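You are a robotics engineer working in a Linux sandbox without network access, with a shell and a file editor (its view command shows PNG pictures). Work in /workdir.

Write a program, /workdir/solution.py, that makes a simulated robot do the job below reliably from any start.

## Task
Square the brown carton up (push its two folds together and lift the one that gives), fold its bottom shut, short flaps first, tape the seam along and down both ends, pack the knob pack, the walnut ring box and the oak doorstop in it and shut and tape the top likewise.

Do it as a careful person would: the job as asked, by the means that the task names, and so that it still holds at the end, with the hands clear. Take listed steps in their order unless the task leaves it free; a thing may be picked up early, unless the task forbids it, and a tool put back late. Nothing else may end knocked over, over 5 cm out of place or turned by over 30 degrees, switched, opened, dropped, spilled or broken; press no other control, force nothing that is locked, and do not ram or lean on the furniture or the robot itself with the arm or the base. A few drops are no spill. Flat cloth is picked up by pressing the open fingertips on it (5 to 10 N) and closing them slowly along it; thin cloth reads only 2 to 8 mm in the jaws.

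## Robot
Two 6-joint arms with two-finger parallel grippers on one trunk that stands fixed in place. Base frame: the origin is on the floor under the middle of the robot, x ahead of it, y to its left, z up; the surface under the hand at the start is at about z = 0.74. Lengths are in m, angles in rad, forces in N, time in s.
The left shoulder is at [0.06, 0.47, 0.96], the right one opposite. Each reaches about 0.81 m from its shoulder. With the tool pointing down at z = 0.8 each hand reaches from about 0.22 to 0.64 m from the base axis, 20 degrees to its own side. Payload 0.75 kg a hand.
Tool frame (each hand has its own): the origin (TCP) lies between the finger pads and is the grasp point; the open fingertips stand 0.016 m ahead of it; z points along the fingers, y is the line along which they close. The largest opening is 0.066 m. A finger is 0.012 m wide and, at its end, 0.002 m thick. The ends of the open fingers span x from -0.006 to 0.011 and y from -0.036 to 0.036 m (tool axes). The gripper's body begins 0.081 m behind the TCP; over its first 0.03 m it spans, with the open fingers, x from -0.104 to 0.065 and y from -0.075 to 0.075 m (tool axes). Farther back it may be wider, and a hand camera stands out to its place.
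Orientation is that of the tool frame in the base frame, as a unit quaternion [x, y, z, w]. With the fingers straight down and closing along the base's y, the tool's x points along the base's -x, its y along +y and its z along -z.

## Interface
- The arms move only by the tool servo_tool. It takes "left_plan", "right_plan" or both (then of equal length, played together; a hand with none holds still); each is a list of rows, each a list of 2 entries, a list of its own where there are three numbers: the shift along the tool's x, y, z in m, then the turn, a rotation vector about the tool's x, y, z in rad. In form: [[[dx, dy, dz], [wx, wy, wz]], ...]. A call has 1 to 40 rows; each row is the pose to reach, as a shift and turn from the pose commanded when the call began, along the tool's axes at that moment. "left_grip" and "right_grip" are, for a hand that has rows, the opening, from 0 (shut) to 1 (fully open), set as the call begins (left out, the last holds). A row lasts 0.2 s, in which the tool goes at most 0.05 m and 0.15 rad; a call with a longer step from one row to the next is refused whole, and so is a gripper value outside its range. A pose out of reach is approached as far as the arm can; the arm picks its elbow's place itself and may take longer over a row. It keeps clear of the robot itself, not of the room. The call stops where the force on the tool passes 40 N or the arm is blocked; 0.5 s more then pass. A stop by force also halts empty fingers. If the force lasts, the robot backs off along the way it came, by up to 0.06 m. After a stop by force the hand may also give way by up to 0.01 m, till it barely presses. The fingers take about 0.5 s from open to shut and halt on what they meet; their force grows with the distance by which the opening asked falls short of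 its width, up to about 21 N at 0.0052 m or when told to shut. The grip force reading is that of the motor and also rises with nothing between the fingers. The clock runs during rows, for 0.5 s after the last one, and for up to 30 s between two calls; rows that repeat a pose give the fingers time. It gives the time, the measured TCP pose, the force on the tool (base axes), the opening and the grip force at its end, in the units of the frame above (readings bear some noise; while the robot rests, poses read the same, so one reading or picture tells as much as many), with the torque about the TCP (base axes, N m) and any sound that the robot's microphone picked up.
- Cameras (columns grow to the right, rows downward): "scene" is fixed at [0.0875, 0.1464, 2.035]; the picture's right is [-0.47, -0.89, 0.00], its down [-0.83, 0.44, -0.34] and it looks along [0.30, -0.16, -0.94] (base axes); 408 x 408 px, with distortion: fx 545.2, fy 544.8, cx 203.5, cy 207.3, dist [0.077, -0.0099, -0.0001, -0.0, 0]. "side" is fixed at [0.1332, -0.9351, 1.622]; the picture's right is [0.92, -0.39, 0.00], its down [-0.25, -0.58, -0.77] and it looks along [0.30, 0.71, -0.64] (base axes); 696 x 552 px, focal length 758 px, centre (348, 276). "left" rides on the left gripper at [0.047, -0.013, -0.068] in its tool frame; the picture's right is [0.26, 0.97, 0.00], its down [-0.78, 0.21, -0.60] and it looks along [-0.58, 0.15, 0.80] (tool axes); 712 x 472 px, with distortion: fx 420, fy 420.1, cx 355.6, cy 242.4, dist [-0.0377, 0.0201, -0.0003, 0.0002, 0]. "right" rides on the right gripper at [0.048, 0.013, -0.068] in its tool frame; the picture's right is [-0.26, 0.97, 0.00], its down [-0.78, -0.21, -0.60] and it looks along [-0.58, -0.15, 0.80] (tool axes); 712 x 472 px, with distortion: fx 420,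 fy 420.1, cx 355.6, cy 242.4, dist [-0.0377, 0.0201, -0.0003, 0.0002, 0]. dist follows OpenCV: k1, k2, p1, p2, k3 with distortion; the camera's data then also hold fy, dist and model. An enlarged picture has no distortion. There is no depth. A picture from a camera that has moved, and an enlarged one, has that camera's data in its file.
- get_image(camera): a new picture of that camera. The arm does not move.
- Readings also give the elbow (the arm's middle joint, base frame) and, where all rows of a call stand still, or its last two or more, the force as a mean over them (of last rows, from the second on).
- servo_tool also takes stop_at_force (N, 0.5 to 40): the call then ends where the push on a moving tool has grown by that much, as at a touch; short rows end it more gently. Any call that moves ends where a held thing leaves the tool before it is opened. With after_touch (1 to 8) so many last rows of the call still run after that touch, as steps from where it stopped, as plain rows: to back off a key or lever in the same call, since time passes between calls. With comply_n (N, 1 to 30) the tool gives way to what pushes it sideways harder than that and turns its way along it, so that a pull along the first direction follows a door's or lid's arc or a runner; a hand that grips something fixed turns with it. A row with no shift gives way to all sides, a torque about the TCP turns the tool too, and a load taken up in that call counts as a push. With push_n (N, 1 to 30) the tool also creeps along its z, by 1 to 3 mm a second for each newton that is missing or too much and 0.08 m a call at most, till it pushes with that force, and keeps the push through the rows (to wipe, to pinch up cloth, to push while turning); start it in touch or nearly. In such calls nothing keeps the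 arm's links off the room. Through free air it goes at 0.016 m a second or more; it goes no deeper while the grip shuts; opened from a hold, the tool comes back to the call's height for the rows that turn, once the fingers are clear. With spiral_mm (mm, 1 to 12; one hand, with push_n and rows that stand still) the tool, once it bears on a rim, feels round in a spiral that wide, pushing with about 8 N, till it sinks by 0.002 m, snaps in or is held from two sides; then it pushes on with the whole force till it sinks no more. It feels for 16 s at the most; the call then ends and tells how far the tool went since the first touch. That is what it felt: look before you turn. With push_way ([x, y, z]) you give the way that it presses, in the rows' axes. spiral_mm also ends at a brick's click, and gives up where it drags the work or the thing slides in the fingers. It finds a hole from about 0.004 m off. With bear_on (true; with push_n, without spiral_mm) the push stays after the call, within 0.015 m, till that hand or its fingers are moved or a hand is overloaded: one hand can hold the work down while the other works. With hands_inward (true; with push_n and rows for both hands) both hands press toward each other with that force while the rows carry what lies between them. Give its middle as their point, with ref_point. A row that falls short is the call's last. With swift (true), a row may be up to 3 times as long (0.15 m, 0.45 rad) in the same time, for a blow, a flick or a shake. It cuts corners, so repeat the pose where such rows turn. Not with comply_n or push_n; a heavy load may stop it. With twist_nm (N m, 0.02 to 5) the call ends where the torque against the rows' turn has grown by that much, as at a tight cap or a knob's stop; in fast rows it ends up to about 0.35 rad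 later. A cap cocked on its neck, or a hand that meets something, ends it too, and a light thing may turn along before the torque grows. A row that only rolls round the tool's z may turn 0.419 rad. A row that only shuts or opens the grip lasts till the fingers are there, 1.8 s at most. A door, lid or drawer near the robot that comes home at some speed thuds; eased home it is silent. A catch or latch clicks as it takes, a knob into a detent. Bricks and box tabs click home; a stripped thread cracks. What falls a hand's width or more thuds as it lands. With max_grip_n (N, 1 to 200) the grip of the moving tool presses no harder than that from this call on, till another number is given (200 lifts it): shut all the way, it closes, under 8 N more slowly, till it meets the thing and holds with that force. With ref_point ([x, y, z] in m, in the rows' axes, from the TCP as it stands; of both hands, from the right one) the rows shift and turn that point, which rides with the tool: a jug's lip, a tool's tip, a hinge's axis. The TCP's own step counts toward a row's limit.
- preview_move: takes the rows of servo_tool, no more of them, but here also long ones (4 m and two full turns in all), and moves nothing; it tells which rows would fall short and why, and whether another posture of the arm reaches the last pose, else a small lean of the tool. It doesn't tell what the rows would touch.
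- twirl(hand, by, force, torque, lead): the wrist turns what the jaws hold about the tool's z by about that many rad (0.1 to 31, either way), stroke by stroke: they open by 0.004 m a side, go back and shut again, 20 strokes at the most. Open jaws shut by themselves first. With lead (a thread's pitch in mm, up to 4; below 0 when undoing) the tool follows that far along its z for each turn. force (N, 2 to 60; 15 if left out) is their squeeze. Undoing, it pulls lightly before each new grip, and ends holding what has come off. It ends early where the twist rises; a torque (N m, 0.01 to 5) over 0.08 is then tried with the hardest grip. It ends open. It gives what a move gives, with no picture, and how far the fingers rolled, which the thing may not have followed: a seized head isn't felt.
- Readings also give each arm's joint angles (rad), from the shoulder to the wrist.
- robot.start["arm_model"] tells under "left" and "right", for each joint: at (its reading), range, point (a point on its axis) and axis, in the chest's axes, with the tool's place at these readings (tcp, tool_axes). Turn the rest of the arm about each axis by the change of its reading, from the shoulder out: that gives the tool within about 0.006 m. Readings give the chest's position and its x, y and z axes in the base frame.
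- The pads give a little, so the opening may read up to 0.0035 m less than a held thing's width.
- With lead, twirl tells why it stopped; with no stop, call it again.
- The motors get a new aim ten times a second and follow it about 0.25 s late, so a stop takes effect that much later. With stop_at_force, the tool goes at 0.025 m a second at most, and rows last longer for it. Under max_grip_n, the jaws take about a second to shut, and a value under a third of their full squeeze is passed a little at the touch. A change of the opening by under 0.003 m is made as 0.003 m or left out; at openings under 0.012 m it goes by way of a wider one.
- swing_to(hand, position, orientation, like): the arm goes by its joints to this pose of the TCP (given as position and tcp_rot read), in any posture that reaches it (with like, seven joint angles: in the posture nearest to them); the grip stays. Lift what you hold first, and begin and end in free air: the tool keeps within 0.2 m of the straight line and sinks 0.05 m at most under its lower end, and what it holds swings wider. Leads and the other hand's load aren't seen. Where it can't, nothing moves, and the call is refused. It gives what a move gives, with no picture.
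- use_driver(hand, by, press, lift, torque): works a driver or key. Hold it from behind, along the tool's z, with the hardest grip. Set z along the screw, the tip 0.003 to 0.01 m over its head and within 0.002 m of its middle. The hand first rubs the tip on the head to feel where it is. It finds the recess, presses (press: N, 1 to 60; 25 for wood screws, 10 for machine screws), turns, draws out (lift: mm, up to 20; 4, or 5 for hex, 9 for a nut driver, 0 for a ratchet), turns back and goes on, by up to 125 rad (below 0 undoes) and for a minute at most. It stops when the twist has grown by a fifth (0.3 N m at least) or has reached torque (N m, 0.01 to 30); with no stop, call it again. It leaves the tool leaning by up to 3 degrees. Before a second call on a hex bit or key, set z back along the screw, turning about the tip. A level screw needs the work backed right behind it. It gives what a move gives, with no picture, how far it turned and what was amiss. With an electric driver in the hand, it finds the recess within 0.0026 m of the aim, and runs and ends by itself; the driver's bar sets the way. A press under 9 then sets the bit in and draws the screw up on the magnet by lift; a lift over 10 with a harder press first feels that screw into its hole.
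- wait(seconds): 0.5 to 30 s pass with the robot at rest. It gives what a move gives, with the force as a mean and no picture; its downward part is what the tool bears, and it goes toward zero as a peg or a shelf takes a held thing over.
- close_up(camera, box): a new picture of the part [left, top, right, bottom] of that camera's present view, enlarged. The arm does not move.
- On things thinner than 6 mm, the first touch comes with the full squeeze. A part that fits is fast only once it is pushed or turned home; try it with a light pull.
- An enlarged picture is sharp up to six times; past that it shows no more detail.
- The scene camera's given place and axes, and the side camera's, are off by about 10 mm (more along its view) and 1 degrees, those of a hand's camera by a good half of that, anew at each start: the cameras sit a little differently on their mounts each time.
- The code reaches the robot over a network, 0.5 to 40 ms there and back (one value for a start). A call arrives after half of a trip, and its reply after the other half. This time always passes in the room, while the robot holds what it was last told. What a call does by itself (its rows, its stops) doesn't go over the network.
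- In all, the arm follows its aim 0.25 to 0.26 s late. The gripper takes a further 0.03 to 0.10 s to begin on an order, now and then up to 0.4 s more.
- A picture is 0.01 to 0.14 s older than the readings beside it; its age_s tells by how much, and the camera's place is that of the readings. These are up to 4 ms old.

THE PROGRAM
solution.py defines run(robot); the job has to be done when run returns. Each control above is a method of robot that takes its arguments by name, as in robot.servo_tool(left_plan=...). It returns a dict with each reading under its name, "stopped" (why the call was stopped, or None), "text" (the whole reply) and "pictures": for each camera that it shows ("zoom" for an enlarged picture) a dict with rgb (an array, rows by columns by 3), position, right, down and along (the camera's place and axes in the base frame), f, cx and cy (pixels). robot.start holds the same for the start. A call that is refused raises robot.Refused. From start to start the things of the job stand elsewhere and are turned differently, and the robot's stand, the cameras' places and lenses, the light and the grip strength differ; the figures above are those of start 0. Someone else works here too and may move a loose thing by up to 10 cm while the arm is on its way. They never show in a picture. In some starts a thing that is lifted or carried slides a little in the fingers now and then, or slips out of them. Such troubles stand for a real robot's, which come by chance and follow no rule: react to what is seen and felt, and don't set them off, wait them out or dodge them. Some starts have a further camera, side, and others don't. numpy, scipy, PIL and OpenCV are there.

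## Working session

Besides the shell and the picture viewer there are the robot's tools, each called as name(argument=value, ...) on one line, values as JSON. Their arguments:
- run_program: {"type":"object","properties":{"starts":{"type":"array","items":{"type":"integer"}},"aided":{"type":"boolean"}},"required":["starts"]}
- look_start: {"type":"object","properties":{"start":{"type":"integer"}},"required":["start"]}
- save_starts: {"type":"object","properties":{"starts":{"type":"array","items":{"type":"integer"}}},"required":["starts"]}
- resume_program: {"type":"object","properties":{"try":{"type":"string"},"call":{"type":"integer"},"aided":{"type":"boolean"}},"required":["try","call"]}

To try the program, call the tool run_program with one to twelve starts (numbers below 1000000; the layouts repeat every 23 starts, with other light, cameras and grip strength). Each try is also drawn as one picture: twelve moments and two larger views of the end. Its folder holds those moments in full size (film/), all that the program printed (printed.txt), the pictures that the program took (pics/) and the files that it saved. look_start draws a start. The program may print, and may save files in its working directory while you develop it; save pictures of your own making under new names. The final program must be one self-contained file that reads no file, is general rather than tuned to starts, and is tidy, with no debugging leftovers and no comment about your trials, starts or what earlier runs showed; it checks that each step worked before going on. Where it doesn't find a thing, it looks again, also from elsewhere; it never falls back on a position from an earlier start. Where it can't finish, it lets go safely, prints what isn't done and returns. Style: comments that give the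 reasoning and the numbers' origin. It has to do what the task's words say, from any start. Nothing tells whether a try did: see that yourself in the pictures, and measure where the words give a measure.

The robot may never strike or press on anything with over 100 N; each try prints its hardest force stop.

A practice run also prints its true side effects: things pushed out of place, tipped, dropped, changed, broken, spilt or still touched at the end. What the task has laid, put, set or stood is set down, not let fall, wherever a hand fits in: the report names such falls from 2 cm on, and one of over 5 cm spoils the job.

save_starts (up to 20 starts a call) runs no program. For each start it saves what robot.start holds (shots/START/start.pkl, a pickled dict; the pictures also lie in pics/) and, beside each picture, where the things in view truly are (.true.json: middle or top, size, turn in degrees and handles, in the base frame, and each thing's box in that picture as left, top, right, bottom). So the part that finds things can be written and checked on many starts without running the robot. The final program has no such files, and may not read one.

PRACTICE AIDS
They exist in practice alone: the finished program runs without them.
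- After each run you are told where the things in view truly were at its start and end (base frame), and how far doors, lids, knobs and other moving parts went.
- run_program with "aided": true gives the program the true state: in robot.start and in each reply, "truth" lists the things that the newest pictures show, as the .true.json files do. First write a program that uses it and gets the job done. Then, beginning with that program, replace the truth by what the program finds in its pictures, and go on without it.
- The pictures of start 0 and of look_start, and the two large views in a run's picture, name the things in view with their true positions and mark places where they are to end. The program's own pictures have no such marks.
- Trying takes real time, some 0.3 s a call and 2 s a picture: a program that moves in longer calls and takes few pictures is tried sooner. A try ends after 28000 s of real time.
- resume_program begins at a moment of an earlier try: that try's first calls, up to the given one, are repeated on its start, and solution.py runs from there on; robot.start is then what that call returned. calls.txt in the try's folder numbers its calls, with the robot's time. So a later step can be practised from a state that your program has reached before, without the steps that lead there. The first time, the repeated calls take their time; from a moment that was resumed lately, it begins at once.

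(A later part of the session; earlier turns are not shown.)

run_program(starts=[112,113,114,115,116,117,118,119,120,121,122,123])

```text
start 112: the program ran to its end; ended at 1587 s after 883 calls; force stops 0; side effects: none; picture: runs/113_start112/film.png
truly, at the start (base frame, m): brown carton middle [0.44, -0.14, 0.742], turned -90.0 degrees; knob pack middle [0.612, -0.049, 0.756], turned 121.0 degrees; brown carton inside top [0.398, -0.14, 0.808], turned -90.0 degrees; walnut ring box middle [0.323, 0.123, 0.759], turned 63.0 degrees; oak doorstop middle [0.546, 0.146, 0.757], turned 141.0 degrees; brown carton back wall middle [0.44, -0.27, 0.75], turned to 178.0 degrees (shut 90.0, open 0.0); brown carton back bottom flap middle [0.359, -0.27, 0.75], turned to 0.0 degrees (shut 90.0, open 0.0); brown carton back top flap middle [0.521, -0.27, 0.75], turned to 0.0 degrees (shut 90.0, open 0.0); brown carton front bottom flap middle [0.359, -0.14, 0.742], turned to 0.0 degrees (shut 90.0, open 0.0); brown carton left wall middle [0.44, -0.11, 0.748], turned to 2.0 degrees (shut 90.0, open 0.0); brown carton left bottom flap middle [0.363, -0.11, 0.748], turned to 0.0 degrees (shut 90.0, open 0.0); brown carton front top flap middle [0.521, -0.14, 0.742], turned to 0.0 degrees (shut 90.0, open 0.0); brown carton left top flap middle [0.517, -0.11, 0.748], turned to 0.0 degrees (shut 90.0, open 0.0); red tape gun middle [0.484, -0.511, 0.769], turned 10.0 degrees; carton leaflet middle [0.769, -0.205, 0.873], turned -90.0 degrees
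truly, at the end (base frame, m): brown carton middle [0.33, -0.094, 0.79], turned 144.0 degrees; knob pack middle [0.427, -0.067, 0.763], turned 55.0 degrees; brown carton inside top [0.369, -0.04, 0.748], turned 144.0 degrees; walnut ring box middle [0.384, -0.007, 0.763], turned 144.0 degrees; oak doorstop middle [0.316, -0.006, 0.764], turned -122.0 degrees; red tape gun middle [0.482, -0.514, 0.769], turned 10.0 degrees
truly, parts that move: brown carton back wall turns from 90 (shut) to 0 (open) degrees: 178 at the start, 45 to 178 on the way, 92.8 at the end; brown carton back bottom flap turns from 90 (shut) to 0 (open) degrees: 0 at the start, 0 to 90.4 on the way, 90 at the end; brown carton back top flap turns from 90 (shut) to 0 (open) degrees: 0 at the start, -0.8 to 90.4 on the way, 90.4 at the end; brown carton front bottom flap turns from 90 (shut) to 0 (open) degrees: 0 at the start, 0 to 90.5 on the way, 90 at the end; brown carton left wall turns from 90 (shut) to 0 (open) degrees: 2 at the start, 2 to 135.1 on the way, 87.2 at the end; brown carton left bottom flap turns from 90 (shut) to 0 (open) degrees: 0 at the start, -12.8 to 147.3 on the way, 89.7 at the end; brown carton front top flap turns from 90 (shut) to 0 (open) degrees: 0 at the start, -3.2 to 90.4 on the way, 90.3 at the end; brown carton left top flap turns from 90 (shut) to 0 (open) degrees: 0 at the start, 0 to 145.3 on the way, 90.1 at the end
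The carton is packed, shut and taped.

start 113: the program ran to its end; ended at 1593 s after 870 calls; force stops 0; side effects: none; picture: runs/113_start113/film.png
truly, at the start (base frame, m): brown carton middle [0.357, -0.199, 0.742], turned -110.0 degrees; knob pack middle [0.377, -0.025, 0.756], turned 15.0 degrees; brown carton inside top [0.318, -0.185, 0.808], turned -110.0 degrees; walnut ring box middle [0.316, 0.088, 0.759], turned -55.0 degrees; oak doorstop middle [0.505, 0.026, 0.757], turned -110.0 degrees; brown carton back top flap middle [0.388, -0.349, 0.75], turned to 0.0 degrees (shut 90.0, open 0.0); brown carton right top flap middle [0.374, -0.376, 0.744], turned to -0.0 degrees (shut 90.0, open 0.0); brown carton back wall middle [0.312, -0.321, 0.75], turned to 178.0 degrees (shut 90.0, open 0.0); brown carton right wall middle [0.302, -0.349, 0.744], turned to 2.0 degrees (shut 90.0, open 0.0); red tape gun middle [0.424, -0.553, 0.769], turned 12.0 degrees; brown carton back bottom flap middle [0.236, -0.293, 0.75], turned to 0.0 degrees (shut 90.0, open 0.0); brown carton right bottom flap middle [0.229, -0.322, 0.744], turned to -0.0 degrees (shut 90.0, open 0.0); brown carton left bottom flap middle [0.295, -0.144, 0.748], turned to 0.0 degrees (shut 90.0, open 0.0); brown carton front top flap middle [0.434, -0.228, 0.742], turned to 0.0 degrees (shut 90.0, open 0.0); brown carton left top flap middle [0.44, -0.198, 0.748], turned to 0.0 degrees (shut 90.0, open 0.0); brown carton left wall middle [0.368, -0.171, 0.748], turned to 2.0 degrees (shut 90.0, open 0.0)
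truly, at the end (base frame, m): brown carton middle [0.324, -0.092, 0.79], turned 145.0 degrees; knob pack middle [0.416, -0.063, 0.763], turned 56.0 degrees; brown carton inside top [0.363, -0.038, 0.748], turned 145.0 degrees; walnut ring box middle [0.375, -0.009, 0.763], turned -36.0 degrees; oak doorstop middle [0.309, -0.009, 0.764], turned -120.0 degrees; red tape gun middle [0.424, -0.553, 0.769], turned 12.0 degrees
truly, parts that move: brown carton back top flap turns from 90 (shut) to 0 (open) degrees: 0 at the start, -0.4 to 90.4 on the way, 90.4 at the end; brown carton right top flap turns from 90 (shut) to 0 (open) degrees: -0 at the start, -0 to 142.2 on the way, 90 at the end; brown carton back wall turns from 90 (shut) to 0 (open) degrees: 178 at the start, 45 to 178 on the way, 92.8 at the end; brown carton right wall turns from 90 (shut) to 0 (open) degrees: 2 at the start, 2 to 135 on the way, 87.2 at the end; brown carton back bottom flap turns from 90 (shut) to 0 (open) degrees: 0 at the start, 0 to 90.4 on the way, 90 at the end; brown carton right bottom flap turns from 90 (shut) to 0 (open) degrees: -0 at the start, -10.9 to 147.3 on the way, 89.7 at the end; brown carton left bottom flap turns from 90 (shut) to 0 (open) degrees: 0 at the start, -11.9 to 147.7 on the way, 89.7 at the end; brown carton front top flap turns from 90 (shut) to 0 (open) degrees: 0 at the start, -0.5 to 90.4 on the way, 90.3 at the end
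Trouble: stopped in row 7 (right hand): the held thing left the tool; the commanded pose is now the measured one
The carton is packed, shut and taped.

start 114: the program ran to its end; ended at 1407 s after 779 calls; force stops 0; side effects: none; picture: runs/113_start114/film.png
truly, at the start (base frame, m): brown carton middle [0.39, -0.124, 0.742], turned -98.0 degrees; knob pack middle [0.551, 0.024, 0.756], turned 0.0 degrees; brown carton inside top [0.349, -0.118, 0.808], turned -98.0 degrees; walnut ring box middle [0.576, 0.191, 0.759], turned -159.0 degrees; oak doorstop middle [0.368, 0.101, 0.757], turned -85.0 degrees; brown carton back wall middle [0.373, -0.253, 0.75], turned to 178.0 degrees (shut 90.0, open 0.0); brown carton left wall middle [0.395, -0.094, 0.748], turned to 2.0 degrees (shut 90.0, open 0.0); brown carton back bottom flap middle [0.292, -0.241, 0.75], turned to 0.0 degrees (shut 90.0, open 0.0); brown carton back top flap middle [0.453, -0.264, 0.75], turned to 0.0 degrees (shut 90.0, open 0.0); brown carton front bottom flap middle [0.31, -0.113, 0.742], turned to 0.0 degrees (shut 90.0, open 0.0); brown carton left bottom flap middle [0.318, -0.083, 0.748], turned to 0.0 degrees (shut 90.0, open 0.0); brown carton front top flap middle [0.471, -0.135, 0.742], turned to 0.0 degrees (shut 90.0, open 0.0); brown carton left top flap middle [0.471, -0.105, 0.748], turned to 0.0 degrees (shut 90.0, open 0.0); red tape gun middle [0.463, -0.431, 0.769], turned 22.0 degrees; carton leaflet middle [0.769, -0.155, 0.873], turned -90.0 degrees
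truly, at the end (base frame, m): brown carton middle [0.33, -0.091, 0.79], turned 145.0 degrees; knob pack middle [0.422, -0.063, 0.763], turned 58.0 degrees; brown carton inside top [0.369, -0.036, 0.748], turned 145.0 degrees; walnut ring box middle [0.346, -0.059, 0.764], turned 55.0 degrees; oak doorstop middle [0.317, -0.002, 0.764], turned -123.0 degrees; red tape gun middle [0.461, -0.434, 0.769], turned 21.0 degrees
truly, parts that move: brown carton back wall turns from 90 (shut) to 0 (open) degrees: 178 at the start, 45 to 178 on the way, 92.9 at the end; brown carton left wall turns from 90 (shut) to 0 (open) degrees: 2 at the start, 2 to 135 on the way, 87.1 at the end; brown carton back bottom flap turns from 90 (shut) to 0 (open) degrees: 0 at the start, 0 to 90.4 on the way, 90 at the end; brown carton back top flap turns from 90 (shut) to 0 (open) degrees: 0 at the start, -0.6 to 90.4 on the way, 90.4 at the end; brown carton front bottom flap turns from 90 (shut) to 0 (open) degrees: 0 at the start, 0 to 90.4 on the way, 90 at the end; brown carton left bottom flap turns from 90 (shut) to 0 (open) degrees: 0 at the start, -12.2 to 147.5 on the way, 89.7 at the end; brown carton front top flap turns from 90 (shut) to 0 (open) degrees: 0 at the start, -1.2 to 90.4 on the way, 90.3 at the end; brown carton left top flap turns from 90 (shut) to 0 (open) degrees: 0 at the start, 0 to 145.3 on the way, 90 at the end
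The carton is packed, shut and taped.

start 115: the program ran to its end; ended at 1465 s after 806 calls; force stops 0; side effects: none; picture: runs/113_start115/film.png
truly, at the start (base frame, m): brown carton middle [0.391, -0.112, 0.742], turned -2.0 degrees; knob pack middle [0.325, 0.195, 0.756], turned -173.0 degrees; brown carton inside top [0.39, -0.154, 0.808], turned -2.0 degrees; walnut ring box middle [0.596, 0.178, 0.759], turned -127.0 degrees; oak doorstop middle [0.393, 0.102, 0.757], turned 30.0 degrees; brown carton left bottom flap middle [0.359, -0.188, 0.748], turned to 0.0 degrees (shut 90.0, open 0.0); brown carton front bottom flap middle [0.388, -0.193, 0.742], turned to 0.0 degrees (shut 90.0, open 0.0); brown carton left wall middle [0.361, -0.111, 0.748], turned to 2.0 degrees (shut 90.0, open 0.0); brown carton back bottom flap middle [0.518, -0.197, 0.75], turned to 0.0 degrees (shut 90.0, open 0.0); brown carton back wall middle [0.521, -0.116, 0.75], turned to 178.0 degrees (shut 90.0, open 0.0); brown carton left top flap middle [0.364, -0.033, 0.748], turned to 0.0 degrees (shut 90.0, open 0.0); brown carton front top flap middle [0.394, -0.03, 0.742], turned to 0.0 degrees (shut 90.0, open 0.0); red tape gun middle [0.455, -0.46, 0.769], turned 14.0 degrees; brown carton back top flap middle [0.524, -0.035, 0.75], turned to 0.0 degrees (shut 90.0, open 0.0); carton leaflet middle [0.754, -0.148, 0.873], turned -90.0 degrees
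truly, at the end (base frame, m): brown carton middle [0.325, -0.094, 0.79], turned 145.0 degrees; knob pack middle [0.404, -0.082, 0.763], turned 55.0 degrees; brown carton inside top [0.364, -0.039, 0.748], turned 145.0 degrees; walnut ring box middle [0.341, -0.064, 0.764], turned 145.0 degrees; oak doorstop middle [0.315, 0.0, 0.764], turned 52.0 degrees; red tape gun middle [0.451, -0.46, 0.769], turned 14.0 degrees
truly, parts that move: brown carton left bottom flap turns from 90 (shut) to 0 (open) degrees: 0 at the start, -12.9 to 147.6 on the way, 89.7 at the end; brown carton front bottom flap turns from 90 (shut) to 0 (open) degrees: 0 at the start, -1.2 to 90.4 on the way, 90 at the end; brown carton left wall turns from 90 (shut) to 0 (open) degrees: 2 at the start, 2 to 135 on the way, 87 at the end; brown carton back bottom flap turns from 90 (shut) to 0 (open) degrees: 0 at the start, 0 to 90.4 on the way, 90 at the end; brown carton back wall turns from 90 (shut) to 0 (open) degrees: 178 at the start, 45 to 178 on the way, 93 at the end; brown carton left top flap turns from 90 (shut) to 0 (open) degrees: 0 at the start, 0 to 145.4 on the way, 90 at the end; brown carton front top flap turns from 90 (shut) to 0 (open) degrees: 0 at the start, -2 to 90.4 on the way, 90.3 at the end; brown carton back top flap turns from 90 (shut) to 0 (open) degrees: 0 at the start, -1.6 to 90.4 on the way, 90.4 at the end
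The carton is packed, shut and taped.

start 116: the program ran to its end; ended at 1533 s after 872 calls; force stops 0; side effects: none; picture: runs/113_start116/film.png
truly, at the start (base frame, m): brown carton middle [0.457, -0.094, 0.742], turned -110.0 degrees; knob pack middle [0.571, 0.137, 0.756], turned 24.0 degrees; brown carton inside top [0.417, -0.079, 0.808], turned -110.0 degrees; walnut ring box middle [0.362, 0.078, 0.759], turned 71.0 degrees; oak doorstop middle [0.395, 0.205, 0.757], turned -154.0 degrees; brown carton back bottom flap middle [0.335, -0.187, 0.75], turned to 0.0 degrees (shut 90.0, open 0.0); brown carton back wall middle [0.412, -0.216, 0.75], turned to 178.0 degrees (shut 90.0, open 0.0); brown carton back top flap middle [0.488, -0.244, 0.75], turned to 0.0 degrees (shut 90.0, open 0.0); brown carton front bottom flap middle [0.38, -0.066, 0.742], turned to 0.0 degrees (shut 90.0, open 0.0); brown carton left bottom flap middle [0.394, -0.039, 0.748], turned to 0.0 degrees (shut 90.0, open 0.0); brown carton left wall middle [0.467, -0.066, 0.748], turned to 2.0 degrees (shut 90.0, open 0.0); brown carton front top flap middle [0.533, -0.122, 0.742], turned to 0.0 degrees (shut 90.0, open 0.0); brown carton left top flap middle [0.54, -0.092, 0.748], turned to 0.0 degrees (shut 90.0, open 0.0); red tape gun middle [0.425, -0.424, 0.769], turned 10.0 degrees; carton leaflet middle [0.753, -0.166, 0.873], turned -85.0 degrees
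truly, at the end (base frame, m): brown carton middle [0.327, -0.096, 0.79], turned 146.0 degrees; knob pack middle [0.423, -0.066, 0.763], turned -122.0 degrees; brown carton inside top [0.365, -0.041, 0.748], turned 146.0 degrees; walnut ring box middle [0.379, -0.013, 0.763], turned 55.0 degrees; oak doorstop middle [0.31, -0.009, 0.764], turned -120.0 degrees; red tape gun middle [0.423, -0.421, 0.769], turned 12.0 degrees
truly, parts that move: brown carton back bottom flap turns from 90 (shut) to 0 (open) degrees: 0 at the start, -2.3 to 90.4 on the way, 90 at the end; brown carton back wall turns from 90 (shut) to 0 (open) degrees: 178 at the start, 45 to 178 on the way, 92 at the end; brown carton back top flap turns from 90 (shut) to 0 (open) degrees: 0 at the start, -0.8 to 90.4 on the way, 90.4 at the end; brown carton front bottom flap turns from 90 (shut) to 0 (open) degrees: 0 at the start, -1.7 to 90.5 on the way, 90 at the end; brown carton left bottom flap turns from 90 (shut) to 0 (open) degrees: 0 at the start, -10.3 to 147.2 on the way, 89.7 at the end; brown carton left wall turns from 90 (shut) to 0 (open) degrees: 2 at the start, 2 to 135 on the way, 88 at the end; brown carton front top flap turns from 90 (shut) to 0 (open) degrees: 0 at the start, -0.8 to 90.4 on the way, 90.3 at the end; brown carton left top flap turns from 90 (shut) to 0 (open) degrees: 0 at the start, 0 to 141.1 on the way, 90 at the end
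The carton is packed, shut and taped.

start 117: the program ran to its end; ended at 1773 s after 1006 calls; force stops 0; side effects: none; picture: runs/113_start117/film.png
truly, at the start (base frame, m): brown carton middle [0.352, -0.09, 0.742], turned -94.0 degrees; knob pack middle [0.533, 0.064, 0.756], turned 8.0 degrees; brown carton inside top [0.31, -0.087, 0.808], turned -94.0 degrees; walnut ring box middle [0.395, 0.084, 0.759], turned -30.0 degrees; oak doorstop middle [0.358, 0.196, 0.757], turned 122.0 degrees; brown carton left wall middle [0.354, -0.06, 0.748], turned to 2.0 degrees (shut 90.0, open 0.0); brown carton left top flap middle [0.431, -0.065, 0.748], turned to 0.0 degrees (shut 90.0, open 0.0); brown carton left bottom flap middle [0.277, -0.054, 0.748], turned to 0.0 degrees (shut 90.0, open 0.0); brown carton front bottom flap middle [0.271, -0.084, 0.742], turned to 0.0 degrees (shut 90.0, open 0.0); brown carton front top flap middle [0.433, -0.096, 0.742], turned to 0.0 degrees (shut 90.0, open 0.0); brown carton back bottom flap middle [0.262, -0.213, 0.75], turned to 0.0 degrees (shut 90.0, open 0.0); brown carton back wall middle [0.343, -0.219, 0.75], turned to 178.0 degrees (shut 90.0, open 0.0); brown carton right bottom flap middle [0.263, -0.244, 0.744], turned to -0.0 degrees (shut 90.0, open 0.0); brown carton right wall middle [0.341, -0.249, 0.744], turned to 2.0 degrees (shut 90.0, open 0.0); brown carton back top flap middle [0.424, -0.225, 0.75], turned to 0.0 degrees (shut 90.0, open 0.0); drawer leaflet middle [0.711, 0.3, 0.873], turned 90.0 degrees
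truly, at the end (base frame, m): brown carton middle [0.321, -0.094, 0.79], turned 145.0 degrees; knob pack middle [0.403, -0.083, 0.763], turned -128.0 degrees; brown carton inside top [0.359, -0.039, 0.748], turned 145.0 degrees; walnut ring box middle [0.372, -0.012, 0.763], turned -36.0 degrees; oak doorstop middle [0.306, -0.011, 0.764], turned -124.0 degrees; red tape gun middle [0.412, -0.452, 0.769], turned 16.0 degrees
truly, parts that move: brown carton left wall turns from 90 (shut) to 0 (open) degrees: 2 at the start, 2 to 135 on the way, 87 at the end; brown carton left top flap turns from 90 (shut) to 0 (open) degrees: 0 at the start, 0 to 145.3 on the way, 90.1 at the end; brown carton left bottom flap turns from 90 (shut) to 0 (open) degrees: 0 at the start, -12 to 148.1 on the way, 89.7 at the end; brown carton front bottom flap turns from 90 (shut) to 0 (open) degrees: 0 at the start, 0 to 90.4 on the way, 90 at the end; brown carton front top flap turns from 90 (shut) to 0 (open) degrees: 0 at the start, -1.3 to 90.4 on the way, 90.2 at the end; brown carton back bottom flap turns from 90 (shut) to 0 (open) degrees: 0 at the start, 0 to 90.4 on the way, 90 at the end; brown carton back wall turns from 90 (shut) to 0 (open) degrees: 178 at the start, 45 to 178 on the way, 93 at the end; brown carton right bottom flap turns from 90 (shut) to 0 (open) degrees: -0 at the start, -12 to 147.6 on the way, 89.7 at the end
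Trouble: the tape gun is not in the hand
The carton is packed, shut and taped.

start 118: the program ran to its end; ended at 1498 s after 868 calls; force stops 0; side effects: none; picture: runs/113_start118/film.png
truly, at the start (base frame, m): brown carton middle [0.499, -0.115, 0.742], turned -101.0 degrees; knob pack middle [0.5, 0.044, 0.756], turned -12.0 degrees; brown carton inside top [0.458, -0.107, 0.808], turned -101.0 degrees; walnut ring box middle [0.314, 0.145, 0.759], turned -36.0 degrees; oak doorstop middle [0.473, 0.191, 0.757], turned 162.0 degrees; brown carton back wall middle [0.474, -0.242, 0.75], turned to 178.0 degrees (shut 90.0, open 0.0); brown carton back bottom flap middle [0.394, -0.227, 0.75], turned to 0.0 degrees (shut 90.0, open 0.0); brown carton back top flap middle [0.554, -0.258, 0.75], turned to 0.0 degrees (shut 90.0, open 0.0); red tape gun middle [0.467, -0.42, 0.769], turned 6.0 degrees; brown carton front bottom flap middle [0.42, -0.099, 0.742], turned to 0.0 degrees (shut 90.0, open 0.0); brown carton left wall middle [0.505, -0.086, 0.748], turned to 2.0 degrees (shut 90.0, open 0.0); brown carton left bottom flap middle [0.429, -0.07, 0.748], turned to 0.0 degrees (shut 90.0, open 0.0); brown carton front top flap middle [0.579, -0.131, 0.742], turned to 0.0 degrees (shut 90.0, open 0.0); brown carton left top flap middle [0.581, -0.101, 0.748], turned to 0.0 degrees (shut 90.0, open 0.0); carton leaflet middle [0.761, -0.153, 0.873], turned -92.0 degrees
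truly, at the end (base frame, m): brown carton middle [0.331, -0.087, 0.79], turned 146.0 degrees; knob pack middle [0.411, -0.076, 0.763], turned -125.0 degrees; brown carton inside top [0.369, -0.032, 0.748], turned 146.0 degrees; walnut ring box middle [0.346, -0.056, 0.762], turned -122.0 degrees; oak doorstop middle [0.316, 0.002, 0.764], turned -125.0 degrees; red tape gun middle [0.465, -0.415, 0.769], turned 11.0 degrees
truly, parts that move: brown carton back wall turns from 90 (shut) to 0 (open) degrees: 178 at the start, 45 to 178 on the way, 92.9 at the end; brown carton back bottom flap turns from 90 (shut) to 0 (open) degrees: 0 at the start, 0 to 90.4 on the way, 90 at the end; brown carton back top flap turns from 90 (shut) to 0 (open) degrees: 0 at the start, -0.6 to 90.4 on the way, 90.4 at the end; brown carton front bottom flap turns from 90 (shut) to 0 (open) degrees: 0 at the start, 0 to 90.4 on the way, 90 at the end; brown carton left wall turns from 90 (shut) to 0 (open) degrees: 2 at the start, 2 to 135 on the way, 87.1 at the end; brown carton left bottom flap turns from 90 (shut) to 0 (open) degrees: 0 at the start, -11.3 to 147.2 on the way, 89.7 at the end; brown carton front top flap turns from 90 (shut) to 0 (open) degrees: 0 at the start, -1.1 to 90.4 on the way, 90.3 at the end; brown carton left top flap turns from 90 (shut) to 0 (open) degrees: 0 at the start, 0 to 145.4 on the way, 90.1 at the end
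Trouble: stopped in row 7 (left hand): the held thing left the tool; the commanded pose is now the measured one
The carton is packed, shut and taped.

start 119: the program ran to its end; ended at 1415 s after 793 calls; force stops 0; side effects: none; picture: runs/113_start119/film.png
truly, at the start (base frame, m): brown carton middle [0.466, -0.102, 0.742], turned -105.0 degrees; knob pack middle [0.434, 0.086, 0.756], turned 160.0 degrees; brown carton inside top [0.426, -0.091, 0.808], turned -105.0 degrees; walnut ring box middle [0.313, -0.013, 0.759], turned -89.0 degrees; oak doorstop middle [0.51, 0.171, 0.757], turned 7.0 degrees; brown carton back bottom flap middle [0.354, -0.206, 0.75], turned to 0.0 degrees (shut 90.0, open 0.0); brown carton right bottom flap middle [0.35, -0.236, 0.744], turned to -0.0 degrees (shut 90.0, open 0.0); brown carton front bottom flap middle [0.388, -0.08, 0.742], turned to 0.0 degrees (shut 90.0, open 0.0); brown carton back wall middle [0.432, -0.227, 0.75], turned to 178.0 degrees (shut 90.0, open 0.0); brown carton left bottom flap middle [0.4, -0.052, 0.748], turned to 0.0 degrees (shut 90.0, open 0.0); brown carton right wall middle [0.424, -0.256, 0.744], turned to 2.0 degrees (shut 90.0, open 0.0); brown carton left wall middle [0.474, -0.073, 0.748], turned to 2.0 degrees (shut 90.0, open 0.0); brown carton back top flap middle [0.511, -0.249, 0.75], turned to 0.0 degrees (shut 90.0, open 0.0); brown carton right top flap middle [0.499, -0.277, 0.744], turned to -0.0 degrees (shut 90.0, open 0.0); brown carton front top flap middle [0.545, -0.123, 0.742], turned to 0.0 degrees (shut 90.0, open 0.0); brown carton left top flap middle [0.549, -0.093, 0.748], turned to 0.0 degrees (shut 90.0, open 0.0)
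truly, at the end (base frame, m): brown carton middle [0.328, -0.095, 0.79], turned 145.0 degrees; knob pack middle [0.406, -0.085, 0.763], turned 53.0 degrees; brown carton inside top [0.367, -0.04, 0.748], turned 145.0 degrees; walnut ring box middle [0.378, -0.013, 0.764], turned -35.0 degrees; oak doorstop middle [0.311, -0.007, 0.764], turned -123.0 degrees; red tape gun middle [0.467, -0.457, 0.769], turned 14.0 degrees
truly, parts that move: brown carton back bottom flap turns from 90 (shut) to 0 (open) degrees: 0 at the start, -0.9 to 90.4 on the way, 90 at the end; brown carton right bottom flap turns from 90 (shut) to 0 (open) degrees: -0 at the start, -10.6 to 147.8 on the way, 89.7 at the end; brown carton front bottom flap turns from 90 (shut) to 0 (open) degrees: 0 at the start, -1 to 90.4 on the way, 90 at the end; brown carton back wall turns from 90 (shut) to 0 (open) degrees: 178 at the start, 45 to 178 on the way, 93 at the end; brown carton left bottom flap turns from 90 (shut) to 0 (open) degrees: 0 at the start, -12.4 to 147.6 on the way, 89.7 at the end; brown carton right wall turns from 90 (shut) to 0 (open) degrees: 2 at the start, 2 to 135 on the way, 87 at the end; brown carton left wall turns from 90 (shut) to 0 (open) degrees: 2 at the start, 2 to 135 on the way, 87 at the end; brown carton back top flap turns from 90 (shut) to 0 (open) degrees: 0 at the start, -1 to 90.4 on the way, 90.4 at the end
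The carton is packed, shut and taped.

start 120: the program ran to its end; ended at 1550 s after 858 calls; force stops 0; side effects: none; picture: runs/113_start120/film.png
truly, at the start (base frame, m): brown carton middle [0.408, -0.118, 0.742], turned -118.0 degrees; knob pack middle [0.563, 0.187, 0.756], turned -176.0 degrees; brown carton inside top [0.371, -0.098, 0.808], turned -118.0 degrees; walnut ring box middle [0.391, 0.209, 0.759], turned -65.0 degrees; oak doorstop middle [0.446, 0.09, 0.757], turned 39.0 degrees; brown carton back bottom flap middle [0.275, -0.194, 0.75], turned to 0.0 degrees (shut 90.0, open 0.0); brown carton front bottom flap middle [0.336, -0.079, 0.742], turned to 0.0 degrees (shut 90.0, open 0.0); brown carton back wall middle [0.346, -0.232, 0.75], turned to 178.0 degrees (shut 90.0, open 0.0); brown carton left bottom flap middle [0.354, -0.055, 0.748], turned to 0.0 degrees (shut 90.0, open 0.0); brown carton left wall middle [0.422, -0.092, 0.748], turned to 2.0 degrees (shut 90.0, open 0.0); brown carton back top flap middle [0.418, -0.271, 0.75], turned to 0.0 degrees (shut 90.0, open 0.0); brown carton front top flap middle [0.479, -0.157, 0.742], turned to 0.0 degrees (shut 90.0, open 0.0); brown carton left top flap middle [0.49, -0.129, 0.748], turned to 0.0 degrees (shut 90.0, open 0.0); red tape gun middle [0.425, -0.414, 0.769], turned 10.0 degrees; drawer leaflet middle [0.761, 0.3, 0.873], turned 90.0 degrees; carton leaflet middle [0.735, -0.158, 0.873], turned -93.0 degrees
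truly, at the end (base frame, m): brown carton middle [0.322, -0.091, 0.79], turned 145.0 degrees; knob pack middle [0.402, -0.087, 0.763], turned 55.0 degrees; brown carton inside top [0.36, -0.036, 0.748], turned 145.0 degrees; walnut ring box middle [0.371, -0.011, 0.763], turned -36.0 degrees; oak doorstop middle [0.31, 0.001, 0.764], turned 52.0 degrees; red tape gun middle [0.422, -0.41, 0.769], turned 16.0 degrees
truly, parts that move: brown carton back bottom flap turns from 90 (shut) to 0 (open) degrees: 0 at the start, 0 to 90.4 on the way, 90 at the end; brown carton front bottom flap turns from 90 (shut) to 0 (open) degrees: 0 at the start, 0 to 90.6 on the way, 90 at the end; brown carton back wall turns from 90 (shut) to 0 (open) degrees: 178 at the start, 45 to 178 on the way, 91.4 at the end; brown carton left bottom flap turns from 90 (shut) to 0 (open) degrees: 0 at the start, -11 to 147.4 on the way, 89.7 at the end; brown carton left wall turns from 90 (shut) to 0 (open) degrees: 2 at the start, 2 to 135 on the way, 88.6 at the end; brown carton back top flap turns from 90 (shut) to 0 (open) degrees: 0 at the start, -0.8 to 90.5 on the way, 90.5 at the end; brown carton front top flap turns from 90 (shut) to 0 (open) degrees: 0 at the start, -1.3 to 90.6 on the way, 90.4 at the end; brown carton left top flap turns from 90 (shut) to 0 (open) degrees: 0 at the start, 0 to 145.3 on the way, 91.1 at the end
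The carton is packed, shut and taped.

start 121: the program ran to its end; ended at 1484 s after 794 calls; force stops 0; side effects: none; picture: runs/113_start121/film.png
truly, at the start (base frame, m): brown carton middle [0.321, -0.143, 0.742], turned -101.0 degrees; knob pack middle [0.517, -0.065, 0.756], turned -52.0 degrees; brown carton inside top [0.28, -0.135, 0.808], turned -101.0 degrees; walnut ring box middle [0.358, 0.026, 0.759], turned 142.0 degrees; oak doorstop middle [0.488, 0.101, 0.757], turned -169.0 degrees; brown carton back top flap middle [0.377, -0.286, 0.75], turned to 0.0 degrees (shut 90.0, open 0.0); red tape gun middle [0.415, -0.543, 0.769], turned 15.0 degrees; brown carton back wall middle [0.297, -0.271, 0.75], turned to 178.0 degrees (shut 90.0, open 0.0); carton leaflet middle [0.706, -0.254, 0.873], turned -90.0 degrees; brown carton left wall middle [0.327, -0.113, 0.748], turned to 2.0 degrees (shut 90.0, open 0.0); brown carton left bottom flap middle [0.251, -0.099, 0.748], turned to 0.0 degrees (shut 90.0, open 0.0); brown carton left top flap middle [0.403, -0.128, 0.748], turned to 0.0 degrees (shut 90.0, open 0.0); brown carton front top flap middle [0.401, -0.158, 0.742], turned to 0.0 degrees (shut 90.0, open 0.0); brown carton front bottom flap middle [0.241, -0.128, 0.742], turned to 0.0 degrees (shut 90.0, open 0.0); brown carton back bottom flap middle [0.217, -0.255, 0.75], turned to 0.0 degrees (shut 90.0, open 0.0); drawer leaflet middle [0.711, 0.2, 0.873], turned 90.0 degrees
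truly, at the end (base frame, m): brown carton middle [0.325, -0.092, 0.79], turned 144.0 degrees; knob pack middle [0.42, -0.07, 0.763], turned 57.0 degrees; brown carton inside top [0.364, -0.038, 0.748], turned 144.0 degrees; walnut ring box middle [0.379, -0.008, 0.763], turned 144.0 degrees; oak doorstop middle [0.32, 0.002, 0.764], turned 51.0 degrees; red tape gun middle [0.417, -0.544, 0.769], turned 14.0 degrees
truly, parts that move: brown carton back top flap turns from 90 (shut) to 0 (open) degrees: 0 at the start, -0.6 to 90.4 on the way, 90.4 at the end; brown carton back wall turns from 90 (shut) to 0 (open) degrees: 178 at the start, 45 to 178 on the way, 93 at the end; brown carton left wall turns from 90 (shut) to 0 (open) degrees: 2 at the start, 2 to 135 on the way, 87 at the end; brown carton left bottom flap turns from 90 (shut) to 0 (open) degrees: 0 at the start, -12.5 to 147.6 on the way, 89.7 at the end; brown carton left top flap turns from 90 (shut) to 0 (open) degrees: 0 at the start, 0 to 145.5 on the way, 90.1 at the end; brown carton front top flap turns from 90 (shut) to 0 (open) degrees: 0 at the start, -1.8 to 90.4 on the way, 90.2 at the end; brown carton front bottom flap turns from 90 (shut) to 0 (open) degrees: 0 at the start, -0.1 to 90.4 on the way, 90 at the end; brown carton back bottom flap turns from 90 (shut) to 0 (open) degrees: 0 at the start, -0.3 to 90.4 on the way, 90 at the end
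The carton is packed, shut and taped.

start 122: the program ran to its end; ended at 1576 s after 900 calls; force stops 0; side effects: none; picture: runs/113_start122/film.png
truly, at the start (base frame, m): brown carton middle [0.39, -0.14, 0.742], turned -90.0 degrees; knob pack middle [0.458, 0.028, 0.756], turned 169.0 degrees; brown carton inside top [0.348, -0.14, 0.808], turned -90.0 degrees; walnut ring box middle [0.327, 0.149, 0.759], turned -8.0 degrees; oak doorstop middle [0.481, 0.117, 0.757], turned -165.0 degrees; brown carton back wall middle [0.39, -0.27, 0.75], turned to 178.0 degrees (shut 90.0, open 0.0); brown carton back bottom flap middle [0.309, -0.27, 0.75], turned to 0.0 degrees (shut 90.0, open 0.0); brown carton left bottom flap middle [0.313, -0.11, 0.748], turned to 0.0 degrees (shut 90.0, open 0.0); brown carton left wall middle [0.39, -0.11, 0.748], turned to 2.0 degrees (shut 90.0, open 0.0); brown carton right wall middle [0.39, -0.3, 0.744], turned to 2.0 degrees (shut 90.0, open 0.0); brown carton right bottom flap middle [0.312, -0.3, 0.744], turned to -0.0 degrees (shut 90.0, open 0.0); brown carton front bottom flap middle [0.309, -0.14, 0.742], turned to 0.0 degrees (shut 90.0, open 0.0); brown carton back top flap middle [0.471, -0.27, 0.75], turned to 0.0 degrees (shut 90.0, open 0.0); brown carton left top flap middle [0.467, -0.11, 0.748], turned to 0.0 degrees (shut 90.0, open 0.0); brown carton right top flap middle [0.467, -0.3, 0.744], turned to -0.0 degrees (shut 90.0, open 0.0); brown carton front top flap middle [0.471, -0.14, 0.742], turned to 0.0 degrees (shut 90.0, open 0.0)
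truly, at the end (base frame, m): brown carton middle [0.326, -0.096, 0.79], turned 146.0 degrees; knob pack middle [0.415, -0.064, 0.763], turned 55.0 degrees; brown carton inside top [0.364, -0.041, 0.748], turned 146.0 degrees; oak doorstop middle [0.308, -0.006, 0.764], turned -122.0 degrees; red tape gun middle [0.434, -0.511, 0.769], turned 10.0 degrees
truly, parts that move: brown carton back wall turns from 90 (shut) to 0 (open) degrees: 178 at the start, 45 to 178 on the way, 93 at the end; brown carton back bottom flap turns from 90 (shut) to 0 (open) degrees: 0 at the start, 0 to 90.4 on the way, 90 at the end; brown carton left bottom flap turns from 90 (shut) to 0 (open) degrees: 0 at the start, -11.5 to 148.1 on the way, 89.7 at the end; brown carton left wall turns from 90 (shut) to 0 (open) degrees: 2 at the start, 2 to 135 on the way, 87 at the end; brown carton right wall turns from 90 (shut) to 0 (open) degrees: 2 at the start, 2 to 135 on the way, 87 at the end; brown carton right bottom flap turns from 90 (shut) to 0 (open) degrees: -0 at the start, -10.9 to 147 on the way, 89.7 at the end; brown carton front bottom flap turns from 90 (shut) to 0 (open) degrees: 0 at the start, 0 to 90.4 on the way, 90 at the end; brown carton back top flap turns from 90 (shut) to 0 (open) degrees: 0 at the start, -0.7 to 90.4 on the way, 90.4 at the end
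Trouble: there is no way to get at the knob pack
The carton is packed, shut and taped.

start 123: the program ran to its end; ended at 1605 s after 883 calls; force stops 0; side effects: none; picture: runs/113_start123/film.png
truly, at the start (base frame, m): brown carton middle [0.353, -0.218, 0.742], turned -78.0 degrees; knob pack middle [0.548, -0.03, 0.756], turned -77.0 degrees; brown carton inside top [0.312, -0.227, 0.808], turned -78.0 degrees; walnut ring box middle [0.552, 0.093, 0.759], turned -135.0 degrees; oak doorstop middle [0.367, 0.046, 0.757], turned 115.0 degrees; brown carton back wall middle [0.381, -0.345, 0.75], turned to 178.0 degrees (shut 90.0, open 0.0); brown carton back top flap middle [0.461, -0.328, 0.75], turned to 0.0 degrees (shut 90.0, open 0.0); brown carton right wall middle [0.388, -0.375, 0.744], turned to 2.0 degrees (shut 90.0, open 0.0); brown carton back bottom flap middle [0.302, -0.363, 0.75], turned to 0.0 degrees (shut 90.0, open 0.0); brown carton left wall middle [0.347, -0.189, 0.748], turned to 2.0 degrees (shut 90.0, open 0.0); brown carton front top flap middle [0.433, -0.201, 0.742], turned to 0.0 degrees (shut 90.0, open 0.0); brown carton left top flap middle [0.423, -0.172, 0.748], turned to 0.0 degrees (shut 90.0, open 0.0); brown carton right bottom flap middle [0.312, -0.391, 0.744], turned to -0.0 degrees (shut 90.0, open 0.0); brown carton front bottom flap middle [0.274, -0.236, 0.742], turned to 0.0 degrees (shut 90.0, open 0.0); brown carton left bottom flap middle [0.271, -0.206, 0.748], turned to 0.0 degrees (shut 90.0, open 0.0); red tape gun middle [0.426, -0.504, 0.769], turned 10.0 degrees
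truly, at the end (base frame, m): brown carton middle [0.329, -0.089, 0.79], turned 145.0 degrees; knob pack middle [0.426, -0.066, 0.763], turned 57.0 degrees; brown carton inside top [0.368, -0.035, 0.748], turned 145.0 degrees; walnut ring box middle [0.382, -0.003, 0.763], turned -35.0 degrees; oak doorstop middle [0.316, 0.004, 0.764], turned 53.0 degrees; red tape gun middle [0.424, -0.505, 0.769], turned 10.0 degrees
truly, parts that move: brown carton back wall turns from 90 (shut) to 0 (open) degrees: 178 at the start, 45 to 178 on the way, 93 at the end; brown carton back top flap turns from 90 (shut) to 0 (open) degrees: 0 at the start, -2.6 to 90.4 on the way, 90.4 at the end; brown carton right wall turns from 90 (shut) to 0 (open) degrees: 2 at the start, 2 to 135 on the way, 87 at the end; brown carton back bottom flap turns from 90 (shut) to 0 (open) degrees: 0 at the start, -1.6 to 90.4 on the way, 90 at the end; brown carton left wall turns from 90 (shut) to 0 (open) degrees: 2 at the start, 2 to 135 on the way, 87 at the end; brown carton front top flap turns from 90 (shut) to 0 (open) degrees: 0 at the start, -2.1 to 90.4 on the way, 90.3 at the end; brown carton left top flap turns from 90 (shut) to 0 (open) degrees: 0 at the start, -0.2 to 145.6 on the way, 90.1 at the end; brown carton right bottom flap turns from 90 (shut) to 0 (open) degrees: -0 at the start, -10.6 to 147.7 on the way, 89.7 at the end
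Trouble: stopped in row 6 (right hand): the held thing left the tool; the commanded pose is now the measured one
The carton is packed, shut and taped.
```

```bash
cd /workdir; ls; ls runs | tail -30; cat dev/mm.py; wc -l solution.py; cmp solution.py dev/solution_113.py
```

```text
__pycache__
dev
pics
runs
shots
solution.py
src
start0
109_start105
109_start106
109_start107
109_start108
109_start109
109_start110
109_start111
110_start104
111_start0
111_start11
111_start14
111_start15
111_start17
111_start20
112_start0
112_start11
112_start14
112_start20
113_start112
113_start113
113_start114
113_start115
113_start116
113_start117
113_start118
113_start119
113_start120
113_start121
113_start122
113_start123
import sys,glob,cv2,numpy as np
# mm.py cols width globs...   (globs relative to runs/)
cols,w=int(sys.argv[1]),int(sys.argv[2]); fs=[f for p in sys.argv[3:] for f in sorted(glob.glob('/workdir/runs/'+p))]
ims=[cv2.imread(f) for f in fs]; h=max(int(w*i.shape[0]/i.shape[1]) for i in ims); out=[]
for f,i in zip(fs,ims):
    r=cv2.resize(i,(w,int(w*i.shape[0]/i.shape[1])),interpolation=cv2.INTER_AREA); c=np.zeros((h,w,3),np.uint8); c[:len(r)]=r
    cv2.putText(c,f.split('/')[3][4:]+' '+f.split('/')[-1][:12],(3,h-6),0,0.45,(0,255,255),1); out.append(c)
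out+=[out[0]*0]*(-len(out)%cols)
cv2.imwrite('/workdir/dev/m.png',np.vstack([np.hstack(out[i:i+cols]) for i in range(0,len(out),cols)])); print(len(fs))
2287 solution.py
```

```bash
cd /workdir; ls runs/113_start122 runs/113_start122/film; ls runs/113_start122/pics | tail -8; cat runs/113_start122/printed.txt
```

```text
runs/113_start122:
calls.txt
film
film.png
pics
printed.txt
solution.py

runs/113_start122/film:
00_0s.png
01_43s.png
02_107s.png
03_162s.png
04_219s.png
05_361s.png
06_518s.png
07_810s.png
08_958s.png
09_1130s.png
10_1389s.png
11_1576s.png
952_zoom.json
952_zoom.png
953_zoom.json
953_zoom.png
956_left.json
956_left.png
957_right.json
957_right.png
Trouble: there is no way to get at the knob pack
The carton is packed, shut and taped.
```

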